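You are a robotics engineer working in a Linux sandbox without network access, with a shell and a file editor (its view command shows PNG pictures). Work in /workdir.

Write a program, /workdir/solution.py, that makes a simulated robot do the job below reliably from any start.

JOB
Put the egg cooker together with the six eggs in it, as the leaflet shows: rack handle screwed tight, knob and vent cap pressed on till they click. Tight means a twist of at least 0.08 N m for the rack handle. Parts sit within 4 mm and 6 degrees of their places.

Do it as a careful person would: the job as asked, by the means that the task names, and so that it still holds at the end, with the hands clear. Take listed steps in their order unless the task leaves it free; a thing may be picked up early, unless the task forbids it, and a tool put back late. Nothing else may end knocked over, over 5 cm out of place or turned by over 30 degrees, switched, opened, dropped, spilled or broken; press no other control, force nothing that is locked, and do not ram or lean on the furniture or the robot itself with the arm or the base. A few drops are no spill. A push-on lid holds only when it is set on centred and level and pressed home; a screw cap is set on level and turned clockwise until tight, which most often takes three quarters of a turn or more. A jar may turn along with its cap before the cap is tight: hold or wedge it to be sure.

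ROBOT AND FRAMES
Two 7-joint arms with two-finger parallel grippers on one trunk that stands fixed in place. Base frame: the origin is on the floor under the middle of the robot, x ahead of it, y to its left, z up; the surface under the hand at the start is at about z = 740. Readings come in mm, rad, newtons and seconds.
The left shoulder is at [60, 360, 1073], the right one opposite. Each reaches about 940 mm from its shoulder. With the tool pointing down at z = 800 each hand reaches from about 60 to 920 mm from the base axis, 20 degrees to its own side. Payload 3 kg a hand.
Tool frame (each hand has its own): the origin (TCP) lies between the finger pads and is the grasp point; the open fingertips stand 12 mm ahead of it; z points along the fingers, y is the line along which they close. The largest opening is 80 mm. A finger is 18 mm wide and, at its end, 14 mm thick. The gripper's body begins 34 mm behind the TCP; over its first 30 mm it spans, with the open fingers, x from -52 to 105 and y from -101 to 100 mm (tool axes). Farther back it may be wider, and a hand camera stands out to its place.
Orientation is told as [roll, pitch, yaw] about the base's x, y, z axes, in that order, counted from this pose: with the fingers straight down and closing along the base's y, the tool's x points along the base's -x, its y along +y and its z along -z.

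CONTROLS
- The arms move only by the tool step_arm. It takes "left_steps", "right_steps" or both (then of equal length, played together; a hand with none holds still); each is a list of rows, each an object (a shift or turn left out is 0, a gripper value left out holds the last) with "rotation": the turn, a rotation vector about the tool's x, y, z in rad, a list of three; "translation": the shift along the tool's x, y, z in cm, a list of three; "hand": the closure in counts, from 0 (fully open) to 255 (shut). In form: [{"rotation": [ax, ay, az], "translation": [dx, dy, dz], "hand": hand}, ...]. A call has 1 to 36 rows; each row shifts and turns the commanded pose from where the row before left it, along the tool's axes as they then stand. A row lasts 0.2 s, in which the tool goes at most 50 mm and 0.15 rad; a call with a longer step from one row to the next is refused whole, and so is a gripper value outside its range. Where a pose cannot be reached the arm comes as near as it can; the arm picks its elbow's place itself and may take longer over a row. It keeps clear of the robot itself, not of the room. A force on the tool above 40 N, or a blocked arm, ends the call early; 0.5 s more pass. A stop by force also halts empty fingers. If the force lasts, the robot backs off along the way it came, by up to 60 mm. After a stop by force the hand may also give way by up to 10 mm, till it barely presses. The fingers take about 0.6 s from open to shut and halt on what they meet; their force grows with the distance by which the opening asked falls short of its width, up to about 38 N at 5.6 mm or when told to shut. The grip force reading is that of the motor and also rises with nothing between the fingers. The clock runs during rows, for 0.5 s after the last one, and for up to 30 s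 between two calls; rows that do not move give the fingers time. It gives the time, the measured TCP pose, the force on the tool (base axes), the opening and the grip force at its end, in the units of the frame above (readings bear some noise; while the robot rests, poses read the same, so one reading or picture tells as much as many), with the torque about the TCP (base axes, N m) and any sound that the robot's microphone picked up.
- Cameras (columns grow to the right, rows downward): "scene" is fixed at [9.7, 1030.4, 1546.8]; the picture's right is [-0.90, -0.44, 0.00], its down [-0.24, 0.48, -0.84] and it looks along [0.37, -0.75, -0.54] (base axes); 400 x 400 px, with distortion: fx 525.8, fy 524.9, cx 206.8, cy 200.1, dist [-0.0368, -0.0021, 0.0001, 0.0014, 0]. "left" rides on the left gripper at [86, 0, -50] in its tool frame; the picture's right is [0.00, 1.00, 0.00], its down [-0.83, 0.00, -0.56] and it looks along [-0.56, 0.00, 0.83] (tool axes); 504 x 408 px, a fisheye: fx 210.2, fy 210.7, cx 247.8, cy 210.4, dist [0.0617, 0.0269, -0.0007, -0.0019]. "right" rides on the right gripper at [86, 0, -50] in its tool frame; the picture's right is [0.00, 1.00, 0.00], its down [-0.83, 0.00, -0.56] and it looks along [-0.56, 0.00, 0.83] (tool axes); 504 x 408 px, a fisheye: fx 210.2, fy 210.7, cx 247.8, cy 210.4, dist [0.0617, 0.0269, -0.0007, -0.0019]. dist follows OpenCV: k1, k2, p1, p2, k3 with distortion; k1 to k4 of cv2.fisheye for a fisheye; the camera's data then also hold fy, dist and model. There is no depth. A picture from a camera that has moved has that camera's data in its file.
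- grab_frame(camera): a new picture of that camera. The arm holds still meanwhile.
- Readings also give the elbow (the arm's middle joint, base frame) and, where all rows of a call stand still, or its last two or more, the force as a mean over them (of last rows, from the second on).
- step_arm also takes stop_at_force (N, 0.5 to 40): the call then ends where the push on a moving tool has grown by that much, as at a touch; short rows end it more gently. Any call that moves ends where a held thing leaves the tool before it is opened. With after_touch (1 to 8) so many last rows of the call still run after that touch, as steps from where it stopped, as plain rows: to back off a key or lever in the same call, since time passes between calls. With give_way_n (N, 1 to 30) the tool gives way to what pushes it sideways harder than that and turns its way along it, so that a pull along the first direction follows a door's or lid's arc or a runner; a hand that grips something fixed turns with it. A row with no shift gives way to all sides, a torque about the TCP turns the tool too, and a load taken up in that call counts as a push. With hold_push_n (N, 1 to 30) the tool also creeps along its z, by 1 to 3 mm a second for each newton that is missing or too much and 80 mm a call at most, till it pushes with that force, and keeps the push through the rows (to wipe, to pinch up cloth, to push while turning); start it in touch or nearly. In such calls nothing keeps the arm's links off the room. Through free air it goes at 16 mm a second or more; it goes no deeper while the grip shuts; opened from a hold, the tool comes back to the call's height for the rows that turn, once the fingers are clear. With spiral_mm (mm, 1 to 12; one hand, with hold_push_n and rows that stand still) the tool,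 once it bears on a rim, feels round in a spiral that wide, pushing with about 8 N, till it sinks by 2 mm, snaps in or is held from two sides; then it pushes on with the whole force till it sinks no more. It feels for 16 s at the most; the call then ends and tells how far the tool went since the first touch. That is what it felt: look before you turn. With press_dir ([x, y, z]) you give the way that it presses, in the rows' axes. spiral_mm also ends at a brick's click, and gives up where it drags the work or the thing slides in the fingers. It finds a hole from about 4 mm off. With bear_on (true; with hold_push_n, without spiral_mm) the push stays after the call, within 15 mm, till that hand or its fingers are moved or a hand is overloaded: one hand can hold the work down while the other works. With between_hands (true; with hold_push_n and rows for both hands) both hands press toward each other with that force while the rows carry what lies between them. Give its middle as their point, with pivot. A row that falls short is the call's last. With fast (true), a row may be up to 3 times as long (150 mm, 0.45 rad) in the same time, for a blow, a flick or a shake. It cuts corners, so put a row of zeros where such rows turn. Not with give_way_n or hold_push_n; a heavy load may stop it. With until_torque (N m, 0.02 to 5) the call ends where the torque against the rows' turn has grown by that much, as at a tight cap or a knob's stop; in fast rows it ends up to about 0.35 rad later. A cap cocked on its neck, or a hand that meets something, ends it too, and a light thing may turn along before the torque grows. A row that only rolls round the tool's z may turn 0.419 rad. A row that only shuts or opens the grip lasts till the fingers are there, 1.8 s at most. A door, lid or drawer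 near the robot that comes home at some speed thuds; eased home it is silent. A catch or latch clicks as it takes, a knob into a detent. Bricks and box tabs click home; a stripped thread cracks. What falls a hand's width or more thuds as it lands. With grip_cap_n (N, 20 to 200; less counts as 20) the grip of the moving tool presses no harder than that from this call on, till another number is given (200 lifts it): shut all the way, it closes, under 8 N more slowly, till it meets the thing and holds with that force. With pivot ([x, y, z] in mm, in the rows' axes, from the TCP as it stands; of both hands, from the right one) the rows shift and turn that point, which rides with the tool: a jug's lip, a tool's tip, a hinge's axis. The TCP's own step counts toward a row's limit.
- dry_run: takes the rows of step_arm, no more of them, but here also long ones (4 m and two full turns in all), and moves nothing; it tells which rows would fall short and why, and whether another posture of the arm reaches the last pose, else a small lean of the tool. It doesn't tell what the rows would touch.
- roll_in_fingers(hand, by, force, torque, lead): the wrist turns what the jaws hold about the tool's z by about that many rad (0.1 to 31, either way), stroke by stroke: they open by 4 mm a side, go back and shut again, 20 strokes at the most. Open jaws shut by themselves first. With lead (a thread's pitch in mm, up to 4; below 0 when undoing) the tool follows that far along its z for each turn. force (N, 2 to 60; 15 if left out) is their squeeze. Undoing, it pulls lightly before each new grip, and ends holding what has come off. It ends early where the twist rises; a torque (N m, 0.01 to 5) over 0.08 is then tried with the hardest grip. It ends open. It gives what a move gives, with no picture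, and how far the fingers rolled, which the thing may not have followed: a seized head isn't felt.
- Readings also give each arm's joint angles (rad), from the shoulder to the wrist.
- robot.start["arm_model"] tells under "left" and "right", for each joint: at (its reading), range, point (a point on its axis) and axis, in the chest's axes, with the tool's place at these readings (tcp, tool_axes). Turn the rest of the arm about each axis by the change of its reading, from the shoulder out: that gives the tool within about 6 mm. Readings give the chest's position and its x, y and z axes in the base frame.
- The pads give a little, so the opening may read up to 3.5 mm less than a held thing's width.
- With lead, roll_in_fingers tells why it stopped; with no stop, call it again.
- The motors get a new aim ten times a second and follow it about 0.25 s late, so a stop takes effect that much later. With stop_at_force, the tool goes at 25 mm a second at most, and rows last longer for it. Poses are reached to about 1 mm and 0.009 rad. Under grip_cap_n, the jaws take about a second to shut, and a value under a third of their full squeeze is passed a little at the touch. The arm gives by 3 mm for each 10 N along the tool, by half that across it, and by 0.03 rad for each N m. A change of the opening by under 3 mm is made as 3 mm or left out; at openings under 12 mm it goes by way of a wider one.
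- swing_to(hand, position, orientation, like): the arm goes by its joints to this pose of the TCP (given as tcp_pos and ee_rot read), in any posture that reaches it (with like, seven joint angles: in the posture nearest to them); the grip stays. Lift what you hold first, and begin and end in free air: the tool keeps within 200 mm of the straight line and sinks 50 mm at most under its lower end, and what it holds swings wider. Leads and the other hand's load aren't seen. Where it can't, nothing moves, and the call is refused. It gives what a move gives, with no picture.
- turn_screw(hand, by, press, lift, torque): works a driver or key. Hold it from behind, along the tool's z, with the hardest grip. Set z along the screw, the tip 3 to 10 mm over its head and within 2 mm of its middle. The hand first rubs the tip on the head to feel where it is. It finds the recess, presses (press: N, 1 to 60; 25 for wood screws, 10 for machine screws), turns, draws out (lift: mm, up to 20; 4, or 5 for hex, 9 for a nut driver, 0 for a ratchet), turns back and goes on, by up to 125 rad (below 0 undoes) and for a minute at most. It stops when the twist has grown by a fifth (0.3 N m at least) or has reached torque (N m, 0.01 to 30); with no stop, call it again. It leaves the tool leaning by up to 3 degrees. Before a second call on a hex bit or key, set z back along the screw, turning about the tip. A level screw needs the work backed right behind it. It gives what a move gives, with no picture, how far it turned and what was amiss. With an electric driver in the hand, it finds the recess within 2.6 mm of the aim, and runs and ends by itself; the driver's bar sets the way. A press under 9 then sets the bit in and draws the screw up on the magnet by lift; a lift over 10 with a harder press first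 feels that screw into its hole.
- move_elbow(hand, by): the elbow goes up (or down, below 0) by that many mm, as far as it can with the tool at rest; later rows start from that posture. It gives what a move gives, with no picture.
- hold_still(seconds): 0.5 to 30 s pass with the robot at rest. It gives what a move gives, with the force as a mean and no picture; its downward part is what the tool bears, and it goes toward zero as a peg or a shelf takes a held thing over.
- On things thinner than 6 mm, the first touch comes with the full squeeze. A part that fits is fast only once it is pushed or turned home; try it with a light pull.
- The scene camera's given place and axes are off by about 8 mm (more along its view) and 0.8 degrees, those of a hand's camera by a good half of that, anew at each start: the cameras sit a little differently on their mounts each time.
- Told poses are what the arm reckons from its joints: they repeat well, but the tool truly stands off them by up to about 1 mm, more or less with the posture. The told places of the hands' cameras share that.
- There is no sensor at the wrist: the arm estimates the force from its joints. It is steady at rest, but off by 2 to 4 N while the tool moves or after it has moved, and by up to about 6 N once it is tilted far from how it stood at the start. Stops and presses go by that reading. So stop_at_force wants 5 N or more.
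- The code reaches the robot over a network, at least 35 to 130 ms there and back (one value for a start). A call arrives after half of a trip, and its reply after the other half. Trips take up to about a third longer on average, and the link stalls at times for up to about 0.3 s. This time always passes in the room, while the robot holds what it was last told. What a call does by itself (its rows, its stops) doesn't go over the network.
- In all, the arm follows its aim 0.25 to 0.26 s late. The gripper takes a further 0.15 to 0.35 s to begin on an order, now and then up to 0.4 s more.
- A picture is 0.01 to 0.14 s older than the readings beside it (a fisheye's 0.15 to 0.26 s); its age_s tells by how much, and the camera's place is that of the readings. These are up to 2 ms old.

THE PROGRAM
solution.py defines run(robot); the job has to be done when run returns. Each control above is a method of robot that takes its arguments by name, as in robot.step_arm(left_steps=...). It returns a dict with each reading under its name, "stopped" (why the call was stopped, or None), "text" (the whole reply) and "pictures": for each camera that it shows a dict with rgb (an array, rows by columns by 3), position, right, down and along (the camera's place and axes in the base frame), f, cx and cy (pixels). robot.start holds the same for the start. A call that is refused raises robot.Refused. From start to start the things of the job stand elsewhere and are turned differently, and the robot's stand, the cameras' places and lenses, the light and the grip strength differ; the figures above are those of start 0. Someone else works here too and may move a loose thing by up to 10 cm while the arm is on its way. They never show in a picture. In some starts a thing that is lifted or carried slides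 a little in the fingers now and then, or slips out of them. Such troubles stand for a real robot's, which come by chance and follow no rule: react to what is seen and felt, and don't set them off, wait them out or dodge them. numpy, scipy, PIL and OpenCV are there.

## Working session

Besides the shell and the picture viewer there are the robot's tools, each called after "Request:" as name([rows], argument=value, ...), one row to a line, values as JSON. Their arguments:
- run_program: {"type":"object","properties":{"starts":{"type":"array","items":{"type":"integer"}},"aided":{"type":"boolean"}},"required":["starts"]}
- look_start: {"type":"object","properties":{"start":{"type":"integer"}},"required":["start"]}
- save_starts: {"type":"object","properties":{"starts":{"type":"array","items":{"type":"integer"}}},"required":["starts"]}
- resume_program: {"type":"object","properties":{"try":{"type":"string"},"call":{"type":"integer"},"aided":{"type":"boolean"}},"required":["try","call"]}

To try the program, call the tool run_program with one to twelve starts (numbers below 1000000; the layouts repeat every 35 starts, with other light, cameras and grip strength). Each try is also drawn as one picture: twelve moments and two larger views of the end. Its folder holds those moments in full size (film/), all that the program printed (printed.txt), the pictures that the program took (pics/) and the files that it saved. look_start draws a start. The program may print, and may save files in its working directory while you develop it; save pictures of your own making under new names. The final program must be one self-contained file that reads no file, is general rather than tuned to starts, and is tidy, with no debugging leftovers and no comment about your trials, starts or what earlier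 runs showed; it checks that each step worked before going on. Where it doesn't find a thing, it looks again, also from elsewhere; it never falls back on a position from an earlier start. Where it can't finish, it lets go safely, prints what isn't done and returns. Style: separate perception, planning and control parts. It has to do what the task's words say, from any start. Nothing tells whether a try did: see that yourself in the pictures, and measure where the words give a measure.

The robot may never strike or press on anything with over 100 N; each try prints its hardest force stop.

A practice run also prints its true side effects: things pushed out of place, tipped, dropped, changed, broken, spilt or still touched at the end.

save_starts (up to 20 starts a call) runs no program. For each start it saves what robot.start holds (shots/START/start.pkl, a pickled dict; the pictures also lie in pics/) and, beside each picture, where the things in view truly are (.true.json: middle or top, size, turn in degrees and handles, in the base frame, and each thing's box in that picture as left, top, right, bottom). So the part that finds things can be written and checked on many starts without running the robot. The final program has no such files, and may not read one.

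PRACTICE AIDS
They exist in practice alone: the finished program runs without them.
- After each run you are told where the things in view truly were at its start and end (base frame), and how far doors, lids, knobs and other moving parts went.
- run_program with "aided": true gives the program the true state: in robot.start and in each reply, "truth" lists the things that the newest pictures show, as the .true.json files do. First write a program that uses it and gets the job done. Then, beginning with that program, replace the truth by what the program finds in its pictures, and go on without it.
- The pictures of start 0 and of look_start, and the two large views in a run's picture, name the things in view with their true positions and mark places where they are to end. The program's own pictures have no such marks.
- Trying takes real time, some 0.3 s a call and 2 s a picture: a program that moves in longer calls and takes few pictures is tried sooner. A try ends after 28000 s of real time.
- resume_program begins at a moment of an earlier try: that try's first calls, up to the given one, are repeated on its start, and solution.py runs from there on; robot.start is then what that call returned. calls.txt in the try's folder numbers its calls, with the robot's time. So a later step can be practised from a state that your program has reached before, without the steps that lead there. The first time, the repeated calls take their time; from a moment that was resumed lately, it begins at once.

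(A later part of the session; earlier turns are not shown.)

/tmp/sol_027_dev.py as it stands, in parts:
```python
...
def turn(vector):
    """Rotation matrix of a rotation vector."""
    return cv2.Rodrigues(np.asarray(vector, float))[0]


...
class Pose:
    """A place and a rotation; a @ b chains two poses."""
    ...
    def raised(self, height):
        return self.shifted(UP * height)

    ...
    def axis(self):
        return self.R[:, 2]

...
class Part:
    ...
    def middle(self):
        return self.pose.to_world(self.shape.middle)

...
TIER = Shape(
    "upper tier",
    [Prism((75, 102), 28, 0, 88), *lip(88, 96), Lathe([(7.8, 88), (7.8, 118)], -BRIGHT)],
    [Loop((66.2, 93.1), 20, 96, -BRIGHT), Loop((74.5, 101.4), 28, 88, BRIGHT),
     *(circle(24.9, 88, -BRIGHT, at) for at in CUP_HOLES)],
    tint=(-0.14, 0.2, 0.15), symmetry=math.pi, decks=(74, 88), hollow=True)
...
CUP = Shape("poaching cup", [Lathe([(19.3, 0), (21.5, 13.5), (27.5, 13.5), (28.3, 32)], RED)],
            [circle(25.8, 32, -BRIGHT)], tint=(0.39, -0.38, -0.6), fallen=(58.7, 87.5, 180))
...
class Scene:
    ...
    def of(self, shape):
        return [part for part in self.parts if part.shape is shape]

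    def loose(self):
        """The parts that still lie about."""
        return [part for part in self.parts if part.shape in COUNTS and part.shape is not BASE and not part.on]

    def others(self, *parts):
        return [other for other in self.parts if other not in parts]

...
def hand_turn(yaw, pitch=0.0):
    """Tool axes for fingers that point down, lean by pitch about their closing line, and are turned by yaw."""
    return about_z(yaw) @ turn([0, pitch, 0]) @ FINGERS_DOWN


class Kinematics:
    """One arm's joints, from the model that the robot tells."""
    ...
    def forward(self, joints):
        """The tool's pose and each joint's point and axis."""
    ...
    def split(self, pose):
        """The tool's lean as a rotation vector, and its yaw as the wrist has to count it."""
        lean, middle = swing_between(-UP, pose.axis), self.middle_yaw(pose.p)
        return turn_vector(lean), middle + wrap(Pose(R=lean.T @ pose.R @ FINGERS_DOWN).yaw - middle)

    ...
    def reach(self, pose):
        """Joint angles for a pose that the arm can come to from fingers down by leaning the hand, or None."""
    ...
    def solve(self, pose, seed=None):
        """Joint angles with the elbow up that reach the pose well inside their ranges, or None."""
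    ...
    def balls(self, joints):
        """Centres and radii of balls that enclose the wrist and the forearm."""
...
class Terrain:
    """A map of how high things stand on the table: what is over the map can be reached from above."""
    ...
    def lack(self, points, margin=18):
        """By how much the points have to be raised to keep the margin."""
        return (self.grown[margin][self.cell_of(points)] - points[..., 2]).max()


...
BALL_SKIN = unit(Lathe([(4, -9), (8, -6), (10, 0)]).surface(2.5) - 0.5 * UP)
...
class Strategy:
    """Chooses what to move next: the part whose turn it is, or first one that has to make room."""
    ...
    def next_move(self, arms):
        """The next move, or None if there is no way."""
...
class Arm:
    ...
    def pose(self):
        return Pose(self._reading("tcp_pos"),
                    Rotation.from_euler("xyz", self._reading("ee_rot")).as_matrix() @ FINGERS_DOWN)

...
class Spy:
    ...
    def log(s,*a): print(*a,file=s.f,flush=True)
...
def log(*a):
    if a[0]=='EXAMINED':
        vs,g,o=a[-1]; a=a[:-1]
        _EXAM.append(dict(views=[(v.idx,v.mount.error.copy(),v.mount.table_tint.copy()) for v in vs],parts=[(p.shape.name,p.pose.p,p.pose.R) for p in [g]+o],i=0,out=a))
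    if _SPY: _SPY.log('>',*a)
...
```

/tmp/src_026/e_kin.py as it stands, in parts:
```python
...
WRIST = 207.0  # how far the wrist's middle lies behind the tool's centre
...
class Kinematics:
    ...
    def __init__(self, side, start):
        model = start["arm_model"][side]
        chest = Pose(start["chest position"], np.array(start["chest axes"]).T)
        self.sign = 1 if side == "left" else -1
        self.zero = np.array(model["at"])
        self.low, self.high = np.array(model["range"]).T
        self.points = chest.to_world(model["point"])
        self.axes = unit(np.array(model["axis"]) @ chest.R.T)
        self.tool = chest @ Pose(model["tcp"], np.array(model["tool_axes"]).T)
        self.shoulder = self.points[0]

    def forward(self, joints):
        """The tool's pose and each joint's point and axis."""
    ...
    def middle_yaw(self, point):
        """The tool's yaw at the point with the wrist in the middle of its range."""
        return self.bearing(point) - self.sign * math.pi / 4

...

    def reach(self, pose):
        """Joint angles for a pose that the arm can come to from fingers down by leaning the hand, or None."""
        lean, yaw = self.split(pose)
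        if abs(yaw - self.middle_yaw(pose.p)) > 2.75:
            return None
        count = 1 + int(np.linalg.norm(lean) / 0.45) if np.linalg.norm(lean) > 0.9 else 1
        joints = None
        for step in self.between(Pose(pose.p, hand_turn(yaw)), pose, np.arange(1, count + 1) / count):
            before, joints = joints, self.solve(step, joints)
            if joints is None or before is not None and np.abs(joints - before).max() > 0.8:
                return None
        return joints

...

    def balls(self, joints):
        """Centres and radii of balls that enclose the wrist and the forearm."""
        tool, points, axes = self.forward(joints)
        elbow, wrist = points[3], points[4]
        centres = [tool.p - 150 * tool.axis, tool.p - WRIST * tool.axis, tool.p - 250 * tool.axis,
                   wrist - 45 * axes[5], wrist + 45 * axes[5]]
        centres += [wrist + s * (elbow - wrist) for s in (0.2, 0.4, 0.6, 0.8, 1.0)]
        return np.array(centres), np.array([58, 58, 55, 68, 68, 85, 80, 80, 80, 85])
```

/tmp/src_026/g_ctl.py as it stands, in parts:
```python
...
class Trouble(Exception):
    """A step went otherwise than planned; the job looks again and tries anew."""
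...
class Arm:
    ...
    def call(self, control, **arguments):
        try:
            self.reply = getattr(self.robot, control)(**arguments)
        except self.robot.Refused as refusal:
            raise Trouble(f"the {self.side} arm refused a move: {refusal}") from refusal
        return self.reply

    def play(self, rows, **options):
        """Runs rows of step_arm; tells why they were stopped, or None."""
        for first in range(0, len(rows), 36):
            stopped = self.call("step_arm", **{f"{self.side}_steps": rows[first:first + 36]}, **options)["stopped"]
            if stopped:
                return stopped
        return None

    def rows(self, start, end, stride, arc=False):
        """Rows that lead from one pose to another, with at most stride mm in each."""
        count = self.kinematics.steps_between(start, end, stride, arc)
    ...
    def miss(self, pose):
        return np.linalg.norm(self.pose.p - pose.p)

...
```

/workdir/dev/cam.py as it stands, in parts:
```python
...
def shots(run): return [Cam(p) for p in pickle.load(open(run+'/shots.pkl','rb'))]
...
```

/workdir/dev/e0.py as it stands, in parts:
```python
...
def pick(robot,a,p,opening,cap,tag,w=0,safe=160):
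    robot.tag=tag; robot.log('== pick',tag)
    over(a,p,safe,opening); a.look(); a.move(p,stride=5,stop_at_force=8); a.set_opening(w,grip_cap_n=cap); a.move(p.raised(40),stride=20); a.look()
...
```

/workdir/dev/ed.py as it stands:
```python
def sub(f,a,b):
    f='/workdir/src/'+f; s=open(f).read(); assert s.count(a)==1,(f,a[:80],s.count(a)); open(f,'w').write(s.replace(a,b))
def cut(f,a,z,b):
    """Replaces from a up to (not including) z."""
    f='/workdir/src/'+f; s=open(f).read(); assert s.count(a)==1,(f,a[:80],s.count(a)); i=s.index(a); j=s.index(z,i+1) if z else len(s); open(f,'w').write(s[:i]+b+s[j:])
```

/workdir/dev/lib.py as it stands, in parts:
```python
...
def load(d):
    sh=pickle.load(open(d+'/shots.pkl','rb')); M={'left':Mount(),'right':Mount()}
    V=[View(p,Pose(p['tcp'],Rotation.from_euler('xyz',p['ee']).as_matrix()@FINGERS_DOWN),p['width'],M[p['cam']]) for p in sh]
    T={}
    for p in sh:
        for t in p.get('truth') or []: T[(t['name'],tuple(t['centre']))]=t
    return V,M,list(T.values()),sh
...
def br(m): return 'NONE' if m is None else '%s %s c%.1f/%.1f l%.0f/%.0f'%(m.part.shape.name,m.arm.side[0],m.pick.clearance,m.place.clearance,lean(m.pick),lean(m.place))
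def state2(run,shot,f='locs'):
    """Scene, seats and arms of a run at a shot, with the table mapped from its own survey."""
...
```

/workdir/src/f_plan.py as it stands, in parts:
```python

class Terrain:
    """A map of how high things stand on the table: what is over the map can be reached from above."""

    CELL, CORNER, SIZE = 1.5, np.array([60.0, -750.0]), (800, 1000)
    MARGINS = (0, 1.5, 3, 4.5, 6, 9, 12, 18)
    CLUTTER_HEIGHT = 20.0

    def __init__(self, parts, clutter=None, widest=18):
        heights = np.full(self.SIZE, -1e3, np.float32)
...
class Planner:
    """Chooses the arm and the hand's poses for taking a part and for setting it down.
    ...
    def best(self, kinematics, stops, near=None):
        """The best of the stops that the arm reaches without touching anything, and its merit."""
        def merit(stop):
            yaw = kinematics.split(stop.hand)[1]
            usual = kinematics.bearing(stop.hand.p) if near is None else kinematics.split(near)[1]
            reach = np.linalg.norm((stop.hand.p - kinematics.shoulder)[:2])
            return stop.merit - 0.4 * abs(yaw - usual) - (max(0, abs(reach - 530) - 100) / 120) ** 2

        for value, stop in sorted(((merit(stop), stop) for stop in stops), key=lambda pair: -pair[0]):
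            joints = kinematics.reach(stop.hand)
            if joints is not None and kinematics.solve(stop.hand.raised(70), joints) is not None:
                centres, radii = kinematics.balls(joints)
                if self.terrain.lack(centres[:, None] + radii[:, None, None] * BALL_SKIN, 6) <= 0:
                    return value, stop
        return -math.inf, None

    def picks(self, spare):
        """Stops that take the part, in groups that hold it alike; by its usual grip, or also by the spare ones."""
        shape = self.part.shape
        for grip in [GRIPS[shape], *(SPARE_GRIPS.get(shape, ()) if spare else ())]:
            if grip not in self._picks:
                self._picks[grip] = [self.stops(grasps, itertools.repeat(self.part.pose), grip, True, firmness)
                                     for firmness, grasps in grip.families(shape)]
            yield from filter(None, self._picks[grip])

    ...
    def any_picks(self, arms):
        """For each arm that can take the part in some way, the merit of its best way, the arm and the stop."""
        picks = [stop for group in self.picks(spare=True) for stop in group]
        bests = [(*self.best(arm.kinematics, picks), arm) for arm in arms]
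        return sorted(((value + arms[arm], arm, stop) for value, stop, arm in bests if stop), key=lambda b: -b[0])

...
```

View /workdir/v/a.png

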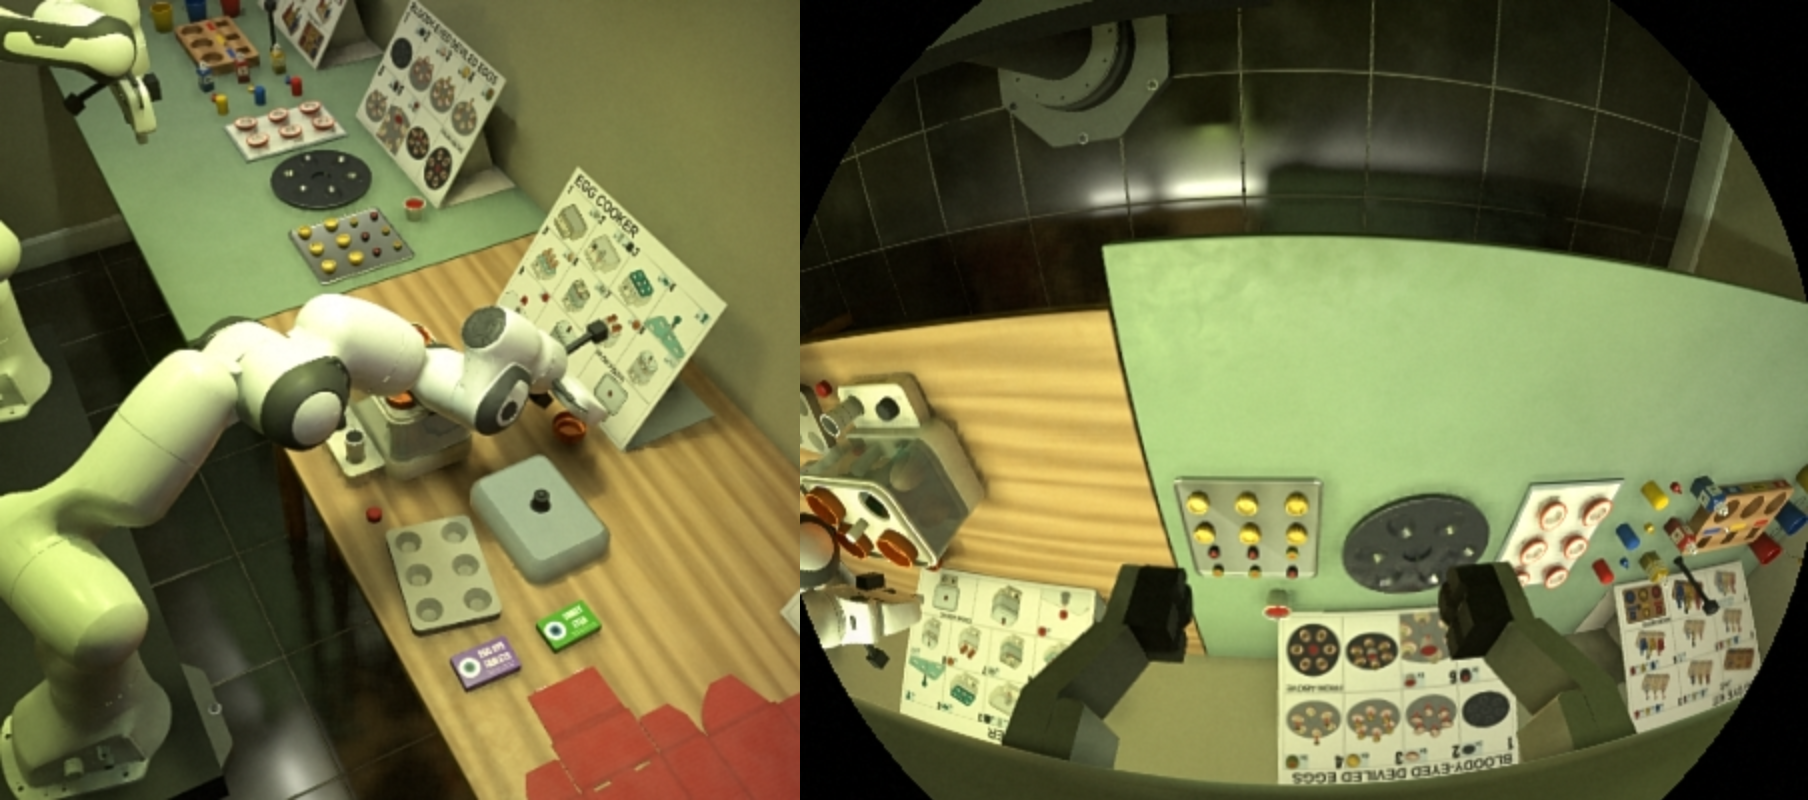

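```bash
cd /workdir && sed -n 60,100p dev/lib.py; cat > /tmp/a.py <<'E'
exec(open('/workdir/dev/lib.py').read())
st=pickle.load(open('/workdir/shots/0/start.pkl','rb')); K=Kinematics('right',st)
print(K.low,K.high)
q=np.array([0.344, 1.007, -0.185, 1.379, -0.094, 0.065, -2.793])
t,pts,ax=K.forward(q); print(t.p,t.axis); print(pts); print(K.balls(q)[0])
for z in (853,800,773):
    P=Pose([873,-185,z],hand_turn(np.radians(183),np.radians(40)))
    j=K.reach(P); print(z,j); 
    if j is not None: print(K.forward(j)[1][3:5]); print(K.balls(j)[0][3:7])
E
OMP_NUM_THREADS=1 python3 /tmp/a.py
```

```text
        P=[Part(SH[n],Pose(p,R)) for n,p,R in L['parts']]; p=P[L['i']]
        out.append((vs,p,[q for q in P if q is not p],L,sh[L['views'][-1][0]]))
    return out
def draw(v,parts,others=(),half=70,k=3,centre=None,gain=True):
    c=v.project(parts[0].middle if centre is None else centre); M=np.float32([[k,0,k*(half-c[0])],[0,k,k*(half-c[1])]])
    im=cv2.warpAffine(v.image,M,(2*half*k,2*half*k),flags=cv2.INTER_CUBIC)
    if gain: im=255*(im.clip(0)/max(np.percentile(im,97),40))**0.8
    im=np.ascontiguousarray(im.clip(0,255).astype(np.uint8))
    for p in parts:
        m=EdgeMatch(v,p,others,2)
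        if m.count:
            for q,w,s in zip(m.pixels,m.weights(1.5),m.share): cv2.circle(im,tuple(np.round((q-c+half)*k).astype(int)),1,(0,255,0) if w>0.4*s else (255,0,0),-1)
    return im
def recal(d):
    """New mounts for an old run."""
    f=d+'/mounts.pkl'
    if not os.path.exists(f):
        V,M,T,sh=load(d); V=V[:10]; s=int(d.split('start')[1]); ps,ms,vs=pickle.load(open('/workdir/dev/cal.pkl','rb'))[s]
        for c in M: M[c].error=ms[c].copy()
        sc=Scene(); sc.parts=[Part(SH[n],Pose(p,R)) for n,p,R in ps]; sc.refine(V); sc.refine(V); pickle.dump({c:m.error for c,m in M.items()},open(f,'wb'))
    return pickle.load(open(f,'rb'))
def relocs(d):
    m=recal(d); out=locs(d); sh=pickle.load(open(d+'/shots.pkl','rb'))
    for vs,p,o,L,_ in out:
        for v,(i,e,t) in zip(vs,L['views']): v.mount.error=m[sh[i]['cam']].copy(); v.old=e
    return out
def state(run,shot):
    """The scene as the program believed it at the first locate at or after a shot."""
    d='/workdir/runs/'+run.replace('_','_start'); s=int(run.split('_')[1])%35
    L=next(L for L in pickle.load(open(d+'/locs.pkl','rb')) if L['views'] and L['views'][-1][0]>=shot)
    P,bare,cl,arms,steps=world(s); sc=Scene(); sc.parts=[Part(SH[n],Pose(p,R)) for n,p,R in L['parts']]; sc.table=bare; sc.clutter=cl
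    seats=leaflet_steps(); seats[0].part=sc.of(BASE)[0]
    for x in seats[1:]:
        for p in sc.of(x.shape):
            if x.on.part and np.linalg.norm(p.pose.p-x.goal.p)<7 and not p.on: x.part=p; p.on=x.on.part; break
    return sc,seats,arms
def br(m): return 'NONE' if m is None else '%s %s c%.1f/%.1f l%.0f/%.0f'%(m.part.shape.name,m.arm.side[0],m.pick.clearance,m.place.clearance,lean(m.pick),lean(m.place))
def state2(run,shot,f='locs'):
    """Scene, seats and arms of a run at a shot, with the table mapped from its own survey."""
    d='/workdir/runs/'+run.replace('_','_start'); Ls=[L for L in pickle.load(open(d+'/locs.pkl','rb')) if L['views']]
    mk=lambda L:[Part(SH[n],Pose(p,R)) for n,p,R in L['parts']]
[-2.86 -1.73 -2.86  0.1  -2.86 -0.58 -3.65] [2.86 1.73 2.86 3.04 2.86 3.12 2.08]
[ 877.58 -184.65  853.8 ] [ 0.65  0.03 -0.76]
[[  59.93 -359.91 1073.2 ]
 [  59.93 -359.91 1073.2 ]
 [ 311.39 -269.97 1242.04]
 [ 357.29 -269.58 1173.49]
 [ 681.   -224.29  955.79]
 [ 681.   -224.29  955.79]
 [ 812.12 -188.07  929.32]]
[[ 779.43 -189.75  967.11]
 [ 742.13 -191.69 1010.17]
 [ 714.   -193.15 1042.66]
 [ 694.54 -266.05  965.64]
 [ 667.46 -182.52  945.94]
 [ 616.26 -233.34  999.33]
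 [ 551.52 -242.4  1042.87]
 [ 486.77 -251.46 1086.41]
 [ 422.03 -260.52 1129.95]
 [ 357.29 -269.58 1173.49]]
853 [ 0.17  0.99  0.    1.36 -0.64  0.13 -2.42]
[[ 364.74 -308.38 1178.44]
 [ 692.27 -252.66  969.02]]
[[ 716.73 -285.26  988.09]
 [ 667.8  -220.05  949.95]
 [ 626.76 -263.8  1010.9 ]
 [ 561.26 -274.95 1052.79]]
800 [ 0.16  1.11 -0.    1.26 -0.75  0.1  -2.32]
[[ 375.8  -309.86 1139.25]
 [ 697.8  -259.    920.25]]
[[ 724.7  -288.14  941.51]
 [ 670.9  -229.86  898.98]
 [ 633.4  -269.17  964.05]
 [ 569.   -279.34 1007.85]]
773 [ 0.15  1.18 -0.    1.2  -0.79  0.09 -2.27]
[[ 379.79 -310.67 1116.87]
 [ 700.11 -261.4   895.06]]
[[ 727.93 -289.02  917.16]
 [ 672.29 -233.78  872.96]
 [ 636.05 -271.25  939.42]
 [ 571.98 -281.11  983.78]]
```

```bash
cd /workdir && sed -n 100,130p dev/lib.py; sed -n 498,508p runs/022_start76/log.txt | cut -c1-250;  sed -n 631,641p runs/025_start111/log.txt | cut -c1-250; grep -l "leant" runs/02[0-7]*/log.txt
```

```text
    mk=lambda L:[Part(SH[n],Pose(p,R)) for n,p,R in L['parts']]
    V,M,T,sh=load(d)
    for L in Ls[::-1]:
        for i,e,t in L['views']: M[sh[i]['cam']].error=e; M[sh[i]['cam']].table_tint=t
    n0=Ls[0]['views'][0][0]; V=V[:n0]
    for v in V: v.clear=v._clear_pixels()
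    cells=np.dstack(np.mgrid[0:800:2,0:1000:2])*1.5+Terrain.CORNER
    sc=Scene(); sc.table,sc.clutter=(np.kron(m,np.ones((2,2),bool)) for m in map_table(V,mk(Ls[0]),cells)); sc.felt=np.zeros_like(sc.clutter); sc.V=V; sc.first=mk(Ls[0])
    sc.parts=mk(next(L for L in (Ls if f=='locs' else pickle.load(open(d+'/exam.pkl','rb'))) if L['views'][-1][0]>=shot))
    if f!='locs':
        L=next(L for L in pickle.load(open(d+'/exam.pkl','rb')) if L['views'][-1][0]>=shot); vs=[x for x in locs(d,'exam') if x[3]['views'][-1][0]>=shot][0][0]
        sc.parts[0]=identify(vs,sc.parts[0],sc.parts[1:])[1]
    seats=leaflet_steps(); seats[0].part=sc.of(BASE)[0]
    for x in seats[1:]:
        for p in sc.of(x.shape):
            if x.on.part and np.linalg.norm(p.pose.p-x.goal.p)<7 and not p.on: x.part=p; p.on=x.on.part; break
    st=pickle.load(open('/workdir/shots/%d/start.pkl'%(int(run.split('_')[1])%35),'rb'))
    return sc,seats,{A('left',st):0,A('right',st):0}
def plan_map(sc,k=1):
    T=Terrain(sc.parts); h=((T.heights-TABLE).clip(0,150)*1.2+70)*(T.heights>TABLE)
    im=np.dstack([h+60*sc.table*(h==0),h+40*sc.table*(h==0),h]); im[sc.clutter]=im[sc.clutter]*0.5+(0,0,140)
    return im[100:600,60:560][::-1,::-1]
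>   locate poaching cup 0.85 [-0.9  0.  -0.2] [-0.3  0.5  0. ]
> SEATED poaching cup True [-0.5 -0.7 -0.7] 0.6 q3 -0.236
> plan poaching cup seat right 16.0 [(18.0, array([ 864., -134.,  776.]), 20, 161), (4.5, array([602., -39., 900.]), 20, 51)]
#314 step l 15  t843.7 [399.3, 519.6, 1080.9] [0.0, 0.2, 0.1] F [1.0, -2.0, -0.5] w 61.6 g 0.2  
#315 step r 26  t849.5 [863.9, -133.8, 797.0] [-0.1, 20.0, 161.2] F [0.0, -0.7, -1.6] w 66.8 g 0.0  
#316 shot 82 right 
>   locate poaching cup 0.57 [-0.2 -0.3 -0.6] [0.  0.  2.7]
#317 step r 2  t850.6 [864.0, -135.1, 791.6] [-0.2, 20.0, 161.2] F [-0.6, -0.1, -1.2] w 66.8 g 0.0  
#318 step r 5 {'stop_at_force': 8} t852.2 [866.2, -132.8, 783.4] [-0.1, 20.5, 161.6] F [-0.4, -0.9, -1.7] w 66.8 g 0.1  [('the right forearm leant on something, up to 23 N', '')]
#319 step r 3  t853.4 [863.9, -133.6, 805.3] [0.4, 20.1, 161.8] F [-0.2, -1.1, -1.5] w 66.8 g 0.0  [('the right forearm leant on something, up to 20 N', '')]
> TROUBLE the hand didn't get round the poaching cup
#410 shot 118 right 
>   locate poaching cup 0.72 [ 0.4  0.3 -0.1] [-0.9  0.2  0. ]
> SEATED poaching cup True [0.8 0.7 0.4] 1.0 q3 -0.012
> plan poaching cup seat right 17.5 [(18.0, array([ 863., -135.,  776.]), 20, -3), (4.5, array([585.,  55., 899.]), 20, 151)]
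#411 step r 16  t1031.8 [863.0, -135.6, 795.3] [-0.1, -20.0, -3.3] F [-0.1, -0.7, -0.5] w 67.0 g 0.1  
#412 shot 119 right 
>   locate poaching cup 0.61 [-0.1 -1.1 -1.1] [ 0.   0.  -2.1]
#413 step r 2  t1032.8 [863.2, -136.3, 791.8] [0.0, -20.0, -3.4] F [-0.2, -0.1, 0.9] w 67.0 g 0.0  
#414 step r 5 {'stop_at_force': 8} t1034.4 [865.5, -134.7, 781.0] [0.2, -20.4, -3.4] F [0.3, 0.1, 0.3] w 67.0 g 0.2  [('the right forearm leant on something, up to 17 N', '')]
#415 step r 3  t1035.5 [863.9, -135.9, 805.6] [0.0, -20.0, -3.4] F [0.1, -0.4, -0.3] w 67.0 g 0.1  [('the right forearm leant on something, up to 17 N', '')]
> TROUBLE the hand didn't get round the poaching cup
runs/022_start76/log.txt
runs/025_start111/log.txt
runs/027_start127/log.txt
```

```bash
cd /workdir && cat > /tmp/a.py <<'E'
import glob,pickle,numpy as np
Q=[]
for d in glob.glob('/workdir/runs/02[67]_*'):
    for l in open(d+'/log.txt'):
        if 'SEATED' in l: Q.append(float(l.split('q3')[1]))
Q=np.array(Q); print(len(Q),np.percentile(Q,[0,1,5,25,50,75,95,99,100]).round(2))
E
python3 /tmp/a.py; cat dev/zone.py; cat dev/t3.py
```

```text
402 [-2.03 -0.64 -0.28  0.13  0.34  0.58  1.03  1.68  2.35]
exec(open('/workdir/dev/lib.py').read())
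run,shot=sys.argv[1].split(':')
sc,seats,arms=state2(run,int(shot))
c=[p for p in sc.loose() if p.shape is CUP][0]
for p in sc.loose():
    if p.shape is CUP and p is not c: sc.parts.remove(p)
print(seats[0].part.pose.p.round(),sc.of(LEAFLET)[0].middle.round(),sc.of(LID)[0].middle.round())
ys=range(-240,321,40); print('    ',*['%4d'%y for y in ys])
for x in range(900,740,-20):
    row=[]
    for y in ys:
        c.pose=Pose([x,y,TABLE]); pl=Planner(c,sc.others(c),sc.clutter)
        if pl.terrain.lack(c.skin+UP*3,1.5)>0: row.append('   #'); continue
        pk=pl.any_picks(arms)
        if not pk: row.append('   D' if next(pl.drags(arms,sc.table),None) else '   -'); continue
        row.append('%4d'%max(p[2].clearance for p in pk))
    print(x,'',*row,flush=True)
exec(open('/workdir/dev/lib.py').read())
def br(m): return 'NONE' if m is None else '%s c%.1f/%.1f l%.0f/%.0f'%(m.arm.side[0],m.pick.clearance,m.place.clearance,lean(m.pick),lean(m.place))
for s in eval(sys.argv[1]):
    P,bare,cl,arms,steps=world(s); sc=Scene(); sc.parts=P; sc.table=bare; sc.clutter=cl; sc.felt=np.zeros_like(cl); t0=time.time(); o=[]
    seats=leaflet_steps(); seats[0].part=sc.of(BASE)[0]; st=Strategy(sc,seats); last=None; tm=0
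    while not all(x.part for x in seats):
        t1=time.time(); m=st.next_move({a:1.0*(a is last) for a in arms}); tm=max(tm,time.time()-t1)
        if m is None: o.append('STUCK at '+next(x for x in seats if not x.part).shape.name); break
        last=m.arm
        if m.seat:
            if m.clearance<3: o.append('['+m.part.shape.name[-6:]+' '+br(m)+']')
            m.part.pose=m.seat.goal; m.seat.part=m.part; m.part.on=m.seat.on.part
        else:
            o.append('%s%s %s %s->%s;'%(m.part.shape.name[-6:],'E' if m.pick.grip.slants[0] else '',br(m),m.part.middle[:2].round(),m.place.part_pose.to_world(m.part.shape.middle).round())); m.part.pose=m.place.part_pose
    print(s,'%.0fs max %.0fs'%(time.time()-t0,tm),' '.join(o),flush=True)
```

```bash
cd /workdir && cat > /tmp/a.py <<'E'
exec(open('/workdir/dev/lib.py').read())
def solve2(self,pose,seed,e):
    joints=np.array(seed,float)
    for _ in range(60):
        tool, points, axes = self.forward(joints)
        error = np.concatenate([(pose.p - tool.p) / 300, cv2.Rodrigues(pose.R @ tool.R.T)[0].ravel(),[0.3 * (e-joints[2])]])
        if np.linalg.norm(error[:6]) < 2e-3 and abs(joints[2]-e) < 0.03: return joints
        slopes = np.vstack([np.cross(axes, tool.p - points).T / 300, axes.T, 0.3 * np.eye(7)[2]])
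        step = np.linalg.solve(slopes.T @ slopes + 1e-3 * np.eye(7), slopes.T @ error)
        joints += step * min(1, 0.5 / np.abs(step).max())
for run,shot,p,yaw,pitch in [('022_76',82,[866,-133,783],161,20),('025_111',119,[865,-135,781],-3,-20),('027_127',88,[877,-185,854],183,41)]:
    sc,seats,arms=state2(run,shot); K=[a for a in arms if a.side=='right'][0].kinematics
    sh=pickle.load(open('/workdir/runs/'+run.replace('_','_start')+'/shots.pkl','rb'))[shot]
    print(run,sh['joints'],sc.of(TIER)[0].middle)
    T=Terrain(sc.parts); P=Pose(p,hand_turn(np.radians(yaw),np.radians(pitch))); j0=K.reach(P)
    for e in (-0.6,-0.4,-0.2,0,0.2,0.4,0.6,0.9):
        j=solve2(K,P,j0,e)
        if j is None: print(e,None); continue
        c,r=K.balls(j); print(e,j,[round(float(T.lack(cc+rr*BALL_SKIN,0))) for cc,rr in zip(c,r)])
E
OMP_NUM_THREADS=1 python3 /tmp/a.py
```

```text
022_76 [0.346, 1.216, -0.08, 0.92, -0.197, 0.735, -2.356] [622.88  14.35 848.69]
-0.6 [ 0.59  1.36 -0.6   0.84  0.47  0.78 -2.59] [-102, -169, -221, -109, 4, -37, -93, -202, -227, -246]
-0.4 [ 0.5   1.31 -0.4   0.86  0.21  0.75 -2.5 ] [-102, -169, -221, -109, 0, -55, -123, -208, -234, -255]
-0.2 [ 0.4   1.28 -0.2   0.86 -0.05  0.74 -2.41] [-102, -169, -221, -111, -8, -83, -186, -212, -239, -260]
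0 [ 0.3   1.27 -0.    0.86 -0.3   0.75 -2.32] [-102, -169, -221, -114, -12, -119, -188, -214, -240, -262]
0.2 [ 0.2   1.28  0.2   0.84 -0.54  0.79 -2.24] [-102, -169, -221, -117, -19, -117, -187, -213, -238, -258]
0.4 [ 0.11  1.32  0.4   0.82 -0.77  0.84 -2.18] [-102, -169, -221, -119, -33, -117, -186, -209, -233, -252]
0.6 [ 0.04  1.37  0.6   0.8  -0.99  0.91 -2.13] [-102, -169, -221, -121, -38, -116, -183, -205, -227, -244]
0.9 [-0.06  1.46  0.9   0.78 -1.31  1.01 -2.09] [-102, -169, -221, -122, -47, -111, -178, -197, -216, -230]
025_111 [0.412, 1.189, -0.211, 1.014, 0.093, 0.628, 0.358] [623.36  14.1  847.44]
-0.6 [ 0.61  1.33 -0.6   0.94  0.63  0.7   0.15] [-100, -165, -212, -94, 3, -42, -112, -206, -234, -257]
-0.4 [ 0.51  1.27 -0.4   0.96  0.36  0.65  0.24] [-100, -165, -212, -96, -7, -69, -183, -213, -243, -267]
-0.2 [ 0.4   1.23 -0.2   0.97  0.08  0.63  0.36] [-100, -165, -212, -99, -9, -118, -187, -218, -249, -274]
0 [ 0.28  1.22 -0.    0.96 -0.19  0.63  0.47] [-100, -165, -212, -102, -20, -115, -189, -219, -250, -276]
0.2 [ 0.17  1.24  0.2   0.95 -0.46  0.66  0.58] [-100, -165, -212, -99, -41, -113, -188, -218, -248, -273]
0.4 [ 0.07  1.27  0.4   0.93 -0.71  0.72  0.66] [-100, -165, -212, -101, -107, -113, -186, -214, -243, -266]
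0.6 [-0.02  1.33  0.6   0.91 -0.94  0.78  0.72] [-100, -165, -212, -103, -98, -112, -183, -209, -235, -256]
0.9 [-0.13  1.44  0.9   0.89 -1.27  0.9   0.78] [-100, -165, -212, -99, -98, -109, -176, -198, -220, -237]
027_127 [0.518, 1.068, -0.564, 0.785, 0.56, 1.464, 0.709] [643.21 -56.67 848.01]
-0.6 [ 0.69  1.15 -0.6   1.29  1.05  0.22 -3.56] [-140, -112, -123, -12, -7, -22, -96, -243, -282, -314]
-0.4 [ 0.56  1.07 -0.4   1.34  0.67  0.12 -3.35] [-145, -112, -123, -46, 3, -32, -108, -249, -296, -332]
-0.2 [ 0.36  1.01 -0.2   1.39 -0.06  0.06 -2.83] [-145, -112, -123, -110, 2, -83, -221, -264, -308, -347]
0 [ 0.16  1.    0.    1.34 -0.67  0.12 -2.39] [-140, -112, -123, -119, -61, -162, -229, -270, -311, -348]
0.2 [ 0.01  1.02  0.2   1.29 -1.01  0.2  -2.2 ] [-139, -112, -123, -124, -98, -155, -231, -270, -308, -342]
0.4 [-0.11  1.06  0.4   1.26 -1.24  0.3  -2.12] [-139, -112, -123, -126, -101, -152, -230, -266, -302, -333]
0.6 [-0.23  1.12  0.6   1.25 -1.44  0.4  -2.08] [-139, -112, -123, -132, -102, -151, -226, -260, -293, -321]
0.9 [-0.39  1.26  0.9   1.25 -1.7   0.57 -2.08] [-139, -112, -123, -132, -102, -145, -216, -244, -271, -294]
```

```bash
cd /workdir && cat src/f_plan2.py | sed -n 1,170p
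```

```text
class Seat:
    """Where a part belongs: on the part of which other seat, and at which point of it."""

    def __init__(self, shape, on=None, point=(0, 0, 0), entry=0, press=0):
        self.shape, self.on, self.local = shape, on, Pose(point)
        self.level = on.level + point[2] if on else TABLE
        self.entry = entry  # height over the seat at which the part meets the rim or the pin
        self.press = press  # force that makes it click home
        self.part = None
        self.done = False  # the part is in it, and fast if it has to be

    @property
    def goal(self):
        return (self.on.part.pose if self.on.part else self.on.goal) @ self.local

    @property
    def fastens(self):
        return self.press > 0 or self.shape is HANDLE

    def holds(self, part):
        """Whether the part, as it was measured, sits right; one that is still to be made fast stands higher."""
        right = Part(self.shape, self.shape.alike_near(self.goal, part.pose))
        tolerance = 4 + self.fastens * self.entry / 2
        return np.linalg.norm(part.middle - right.middle) < tolerance and part.pose.angle_to(right.pose) < 0.11


def leaflet_steps():
    """The seats in the leaflet's order."""
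    base = Seat(BASE)
    rack, tier = Seat(RACK, base, (0, 0, 40), 16), Seat(TIER, base, (0, 0, 47.8), 9)
    lid = Seat(LID, tier, (0, 0, 87.7), 8)
    return [base, Seat(KNOB, base, (*SHAFT, 29.5), 10, press=24), Seat(BEAKER, base, (*WELL, 14), 14),
            rack, Seat(HANDLE, rack, (0, 0, 41), 11), *(Seat(EGG, rack, (*hole, 5), 6) for hole in EGG_HOLES),
            tier, *(Seat(CUP, tier, (*hole, 74), 13) for hole in CUP_HOLES),
            lid, Seat(CAP, lid, (0, 0, 70.5), 7, press=24)]


class Strategy:
    """Chooses what to move next: the part whose turn it is, or first one that has to make room."""

    ROOMY, CRAMPED = 3.0, 1.5  # clearances of the hand that are wanted, and that will do

    def __init__(self, scene, seats):
        self.scene, self.seats = scene, seats
        self.within_reach = []  # loose parts that the growing cooker won't wall in
        self.shifted = []

    def next_move(self, arms):
        """The next move, or None if there is no way."""
        for shape in dict.fromkeys(seat.shape for seat in self.seats if not seat.part):
            move = self._toward(arms, shape)
            if move and not move.seat:
                self.shifted.append(move.part)
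            # Nothing is built on the knob or the beaker: one that can't be got at yet may wait.
            if move or shape not in (KNOB, BEAKER) or shape in self.scene.missing():
                return move
        return None

    def _toward(self, arms, shape):
        """A move that brings a part of the shape into its seat, or nearer to that."""
        seats = [seat for seat in self.seats if seat.shape is shape and not seat.part]
        parts = [part for part in self.scene.loose() if part.shape is shape]
        move = self._take_down(arms, seats) or self._rescue(arms, shape)
        if move:
            return move
        move = self._direct(arms, parts, seats, self.scene.clutter)
        if move is None or move.clearance < self.ROOMY:
            needs = (self.ROOMY,) if move else (self.ROOMY, self.CRAMPED)
            ways = (self._make_room(arms, part, seats[0].goal, need) or self._turn_over(arms, part, need)
                    for need in needs for part in parts)
            move = next(filter(None, ways), None) or move
        into_the_open = (shift for part in parts if part.pose.tilt > 0.3 for shift in self._shifts(arms, part))
        dug_out = (shift for part in parts for shift in self._dig_out(arms, part))
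        drawn_out = (drag for part in parts if part.floor < TABLE + 22
                     for drag in self._planner(part).drags(arms, self.scene.table))
        return (move or next(into_the_open, None) or self._direct(arms, parts, seats, self.scene.felt)
                or next(itertools.chain(dug_out, drawn_out), None))

    def _planner(self, part, others=None):
        return Planner(part, self.scene.others(part) if others is None else others, self.scene.clutter)

    def _direct(self, arms, parts, seats, clutter):
        """The best move of one of the parts into one of the seats; what lies on its side goes first."""
        planners = [Planner(part, self.scene.others(part), clutter) for part in parts]
        moves = []
        for seat in seats:
            for move in filter(None, (planner.transfer(arms, seat.goal) for planner in planners)):
                move.seat = seat
                moves.append(move)
            if any(move.clearance >= self.ROOMY for move in moves):
                break
        return max(moves, default=None,
                   key=lambda move: (move.clearance >= self.ROOMY, move.part.pose.tilt > 0.5, move.merit))

    def _shifts(self, arms, part, away_from=None):
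        if self.shifted.count(part) >= 2:
            return ()
        return self._planner(part).shifts(arms, self.scene.table, away_from)

    def _take_down(self, arms, seats):
        """A move of a loose part that lies on another one: into a seat if its turn has come, else to the table."""
        for part in self.scene.loose():
            if part.floor > TABLE + 10:
                move = self._direct(arms, [part], seats, None) if part.shape is seats[0].shape else None
                move = move or next(itertools.chain(self._shifts(arms, part), self._dig_out(arms, part)), None)
                if move:
                    return move
        return None

    def _turn_over(self, arms, part, need):
        if part.pose.tilt < 0.5 or self.shifted.count(part) >= 3:
            return None
        moves = self._planner(part).turn_overs(arms, self.scene.table)
        return next((move for move in moves if move.clearance >= need), None)

    def _neighbours(self, part):
        """The loose parts that may be in the hand's way at a part, the nearest first."""
        def gap(other):
            return np.linalg.norm((other.skin - part.middle)[:, :2], axis=1).min()

        return sorted((other for other in self.scene.loose() if other is not part and gap(other) < 130), key=gap)

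    def _dig_out(self, arms, part):
        """Shifts of the neighbours of a part that could be taken but for them."""
        neighbours = self._neighbours(part)
        if self._planner(part, self.scene.others(part, *neighbours)).any_picks(arms):
            for other in neighbours:
                yield from self._shifts(arms, other, part)

    def _make_room(self, arms, part, goal, need):
        """A shift of the part, or of a neighbour, after which it can go to the goal with the needed clearance."""
        def clears(mover, pose):
            """Whether it can with the mover at the pose, or gone if that is None."""
            moved = [Part(mover.shape, pose)] if pose else []
            subject, extra = (moved[0], []) if mover is part else (part, moved)
            move = self._planner(subject, self.scene.others(part, mover) + extra).transfer(arms, goal)
            return move is not None and move.clearance >= need

        for mover in [part, *sorted(self._neighbours(part), key=lambda other: other.shape is EGG)]:
            if mover is part or clears(mover, None):
                for move in self._shifts(arms, mover, None if mover is part else part):
                    if move.clearance >= need and clears(mover, move.place.part_pose):
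                        return move
        return None

    def _rescue(self, arms, due):
        """A shift of a part that would be walled in, or nearly so, by the time its turn comes."""
        for part in self.scene.loose():
            if part in self.within_reach or part.shape.symmetry or part.shape is due:
                continue
            last = max(i for i, seat in enumerate(self.seats) if seat.shape is part.shape)
            coming = [Part(seat.shape, seat.goal.raised(12)) for seat in self.seats[:last] if not seat.part]
            gone = [other for other in self.scene.loose() if any(other.shape is new.shape for new in coming)]
            world = self.scene.others(part, *gone) + coming

            def room(pose):
                picks = self._planner(Part(part.shape, pose), world).any_picks(arms)
                return max((pick.clearance for _, _, pick in picks), default=0)

            left = room(part.pose)
            if left >= self.ROOMY:
                self.within_reach.append(part)
                continue
            for move in self._shifts(arms, part):
                if move.clearance > left and room(move.place.part_pose) >= self.ROOMY:
                    return move
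        return None
```

```bash
cd /workdir && rm -rf /tmp/src_027 && cp -r src /tmp/src_027 && cat > /tmp/e.py <<'E'
exec(open('/workdir/dev/ed.py').read())
cut('e_kin.py','    def balls(self, joints):','class Terrain' if False else None,'') if False else None
E
cat dev/ed.py; grep -n "balls\|BALL_SKIN" src/*.py dev/*.py | head; sed -n 100,116p src/e_kin.py
```

```text
def sub(f,a,b):
    f='/workdir/src/'+f; s=open(f).read(); assert s.count(a)==1,(f,a[:80],s.count(a)); open(f,'w').write(s.replace(a,b))
def cut(f,a,z,b):
    """Replaces from a up to (not including) z."""
    f='/workdir/src/'+f; s=open(f).read(); assert s.count(a)==1,(f,a[:80],s.count(a)); i=s.index(a); j=s.index(z,i+1) if z else len(s); open(f,'w').write(s[:i]+b+s[j:])
src/e_kin.py:109:    def balls(self, joints):
src/e_kin.py:110:        """Centres and radii of balls that enclose the wrist and the forearm."""
src/f_plan.py:56:BALL_SKIN = unit(Lathe([(4, -9), (8, -6), (10, 0)]).surface(2.5) - 0.5 * UP)
src/f_plan.py:184:                centres, radii = kinematics.balls(joints)
src/f_plan.py:185:                if self.terrain.lack(centres[:, None] + radii[:, None, None] * BALL_SKIN, 6) <= 0:
dev/elb.py:5:        k=K[p['cam']]; q=np.array(p['joints']); c,r=k.balls(q); hand=Pose(p['tcp'],Rotation.from_euler('xyz',p['ee']).as_matrix()@FINGERS_DOWN)
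dev/elb.py:6:        q0=k.reach(hand); dev=np.linalg.norm(c-k.balls(q0)[0],axis=1) if q0 is not None else np.zeros(10)
dev/k2.py:9:    j=K.reach(s.hand); c,r=K.balls(j)
dev/k2.py:10:    print(dx,s.hand.p.round(),round(lean(s)),round(np.degrees(K.split(s.hand)[1])),s.clearance,'hand',T.clearance(s.hand.to_world(hand_skin(39))[None]),round(t2.distance(s.hand.to_world(hand_skin(39))).min(),1),[round(T.lack(ci+ri*BALL_SKIN,6)) for ci,ri in zip(c,r)],j[3].round(2))
dev/q7.py:8:    j=k.reach(x.hand); r='no reach' if j is None else 'no raise' if k.solve(x.hand.raised(70),j) is None else 'balls' if pl.terrain.lack(k.balls(j)[0][:,None]+k.balls(j)[1][:,None,None]*BALL_SKIN,6)>0 else 'ok'
                                    [-0.3 * joints[2]]])
            if np.linalg.norm(error[:6]) < 2e-3 and abs(joints[2]) < 0.05:
                inside = np.minimum(joints - self.low, self.high - joints)
                return joints if inside.min() > 0.1 and inside[6] > 0.25 and joints[3] > 0.56 else None
            slopes = np.vstack([np.cross(axes, tool.p - points).T / 300, axes.T, 0.3 * np.eye(7)[2]])
            step = np.linalg.solve(slopes.T @ slopes + 1e-3 * np.eye(7), slopes.T @ error)
            joints += step * min(1, 0.5 / np.abs(step).max())
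        return None

    def balls(self, joints):
        """Centres and radii of balls that enclose the wrist and the forearm."""
        tool, points, axes = self.forward(joints)
        elbow, wrist = points[3], points[4]
        centres = [tool.p - 150 * tool.axis, tool.p - WRIST * tool.axis, tool.p - 250 * tool.axis,
                   wrist - 45 * axes[5], wrist + 45 * axes[5]]
        centres += [wrist + s * (elbow - wrist) for s in (0.2, 0.4, 0.6, 0.8, 1.0)]
        return np.array(centres), np.array([58, 58, 55, 68, 68, 85, 80, 80, 80, 85])
```

```bash
cd /workdir && cat > /tmp/e.py <<'E'
exec(open('/workdir/dev/ed.py').read())
cut('e_kin.py','    def balls(self, joints):',None,'''    def balls(self, joints, swing):
        """Centres and radii of balls round the wrist and the forearm, with these swung about the tool's axis."""
        tool, points, axes = self.forward(joints)
        R = turn(swing * tool.axis)
        elbow, wrist, across = points[3], tool.p + R @ (points[4] - tool.p), 60 * R @ axes[5]
        centres = [tool.p - back * tool.axis for back in (150, WRIST, 250)] + [wrist - across, wrist, wrist + across]
        centres += [wrist + s * (elbow - wrist) for s in (0.2, 0.4, 0.6, 0.8, 1.0)]
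        return np.array(centres), np.array([58, 58, 55, 70, 70, 70, 85, 80, 80, 80, 85])
''')
sub('e_kin.py','''        self.shoulder = self.points[0]
''','''        self.shoulder = self.points[0]
        self.barred = []  # poses of the tool at which the arm has met something
''')
sub('e_kin.py','''        if abs(yaw - self.middle_yaw(pose.p)) > 2.75:
            return None
''','''        if abs(yaw - self.middle_yaw(pose.p)) > 2.75 or self.is_barred(pose):
            return None
''')
sub('e_kin.py','''    def reach(self, pose):
''','''    def is_barred(self, pose):
        return any(np.linalg.norm((pose.p - other.p)[:2]) < 40 and pose.p[2] < other.p[2] + 10
                   and np.linalg.norm(pose.axis - other.axis) < 0.25 for other in self.barred)

    def reach(self, pose):
''')
cut('f_plan.py','        for value, stop in sorted(((merit(stop)','    def picks(self, spare)','''        def touches(joints, swing):
            centres, radii = kinematics.balls(joints, swing)
            return self.terrain.lack(centres[:, None] + radii[:, None, None] * BALL_SKIN, 6) > 0

        best = -math.inf, None
        for value, stop in sorted(((merit(stop), stop) for stop in stops), key=lambda pair: -pair[0]):
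            if value <= best[0]:
                break
            joints = kinematics.reach(stop.hand)
            if joints is None or kinematics.solve(stop.hand.raised(70), joints) is None or touches(joints, 0):
                continue
            # The arm picks its elbow's place itself, and the wrist swings with that.
            value -= 8 * (touches(joints, -0.6) or touches(joints, 0.6))
            if value > best[0]:
                best = value, stop
        return best

''')
sub('g_ctl.py','''            raise Trouble(f"the {self.side} arm refused a move: {refusal}") from refusal
''','''            raise Trouble(f"the {self.side} arm refused a move: {refusal}") from refusal
        if "forearm leant" in self.reply["text"]:
            self.kinematics.barred.append(self.pose)
''')
sub('g_ctl.py','''        if stopped:
            raise Trouble(stopped)
        if self.miss(end) > 5:
            self.shortfalls += 1
            raise Trouble(f"the {self.side} arm fell short")
''','''        if stopped or self.miss(end) > 5:
            self.shortfalls += 1
            raise Trouble(stopped or f"the {self.side} arm fell short")
''')
E
python3 /tmp/e.py; cat > /tmp/a.py <<'E'
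exec(open('/workdir/dev/lib.py').read())
for run,shot,p in [('022_76',82,None),('025_111',119,None),('027_127',87,[878,-185,740])]:
    sc,seats,arms=state2(run,shot)
    c=max((p for p in sc.loose() if p.shape is CUP),key=lambda p:p.middle[0])
    if p: c.pose=Pose(p)
    print(run,c.middle)
    pl=Planner(c,sc.others(c),sc.clutter)
    for v,a,s in pl.any_picks(arms):
        j=a.kinematics.reach(s.hand)
        print(' ',a.side,round(v,1),s.clearance,s.hand.p,s.hand.axis,round(np.degrees(a.kinematics.split(s.hand)[1])),[round(float(pl.terrain.lack(c_[:,None]+r[:,None,None]*BALL_SKIN,6))) for c_,r in (a.kinematics.balls(j,w) for w in (0,-.6,.6))])
    for x in seats:
        if x.part: x.done=True
    t=time.time(); m=Strategy(sc,seats).next_move(arms); print('  ',br(m),m and m.seat is not None,m and m.pick.hand.p,time.time()-t)
E
OMP_NUM_THREADS=1 python3 /tmp/a.py; grep -o "leant on[^']*" runs/0*/log.txt | cut -d: -f2 | cut -c1-12 | sort | uniq -c;  grep -oh "the [a-z]* [a-z ]* leant" runs/0*/log.txt | sort | uniq -c
```

```text
022_76 [ 866.78 -134.84  756.  ]
  right 7.6 18.0 [ 864.56 -135.71  771.58] [ 0.32  0.12 -0.94] 201 [-1, -65, -9]
   poaching cup r c18.0/4.5 l20/20 True [ 863.92 -135.96  776.46] 3.0894176959991455
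025_111 [ 866.35 -135.08  756.  ]
  right 7.3 18.0 [ 863.4  -135.96  773.46] [ 0.33  0.1  -0.94] 197 [-1, -69, -4]
   poaching cup r c18.0/4.5 l20/20 True [ 863.4  -135.96  776.46] 2.3165268898010254
027_127 [ 878. -185.  756.]
  right 4.7 4.5 [ 876.46 -187.67  776.46] [ 0.17  0.3  -0.94] 60 [-48, -63, -43]
   poaching cup r c4.5/4.5 l20/20 True [ 876.46 -187.67  776.46] 1.829901933670044
     26 leant on som
      3 the left wrist leant
     23 the right forearm leant
```

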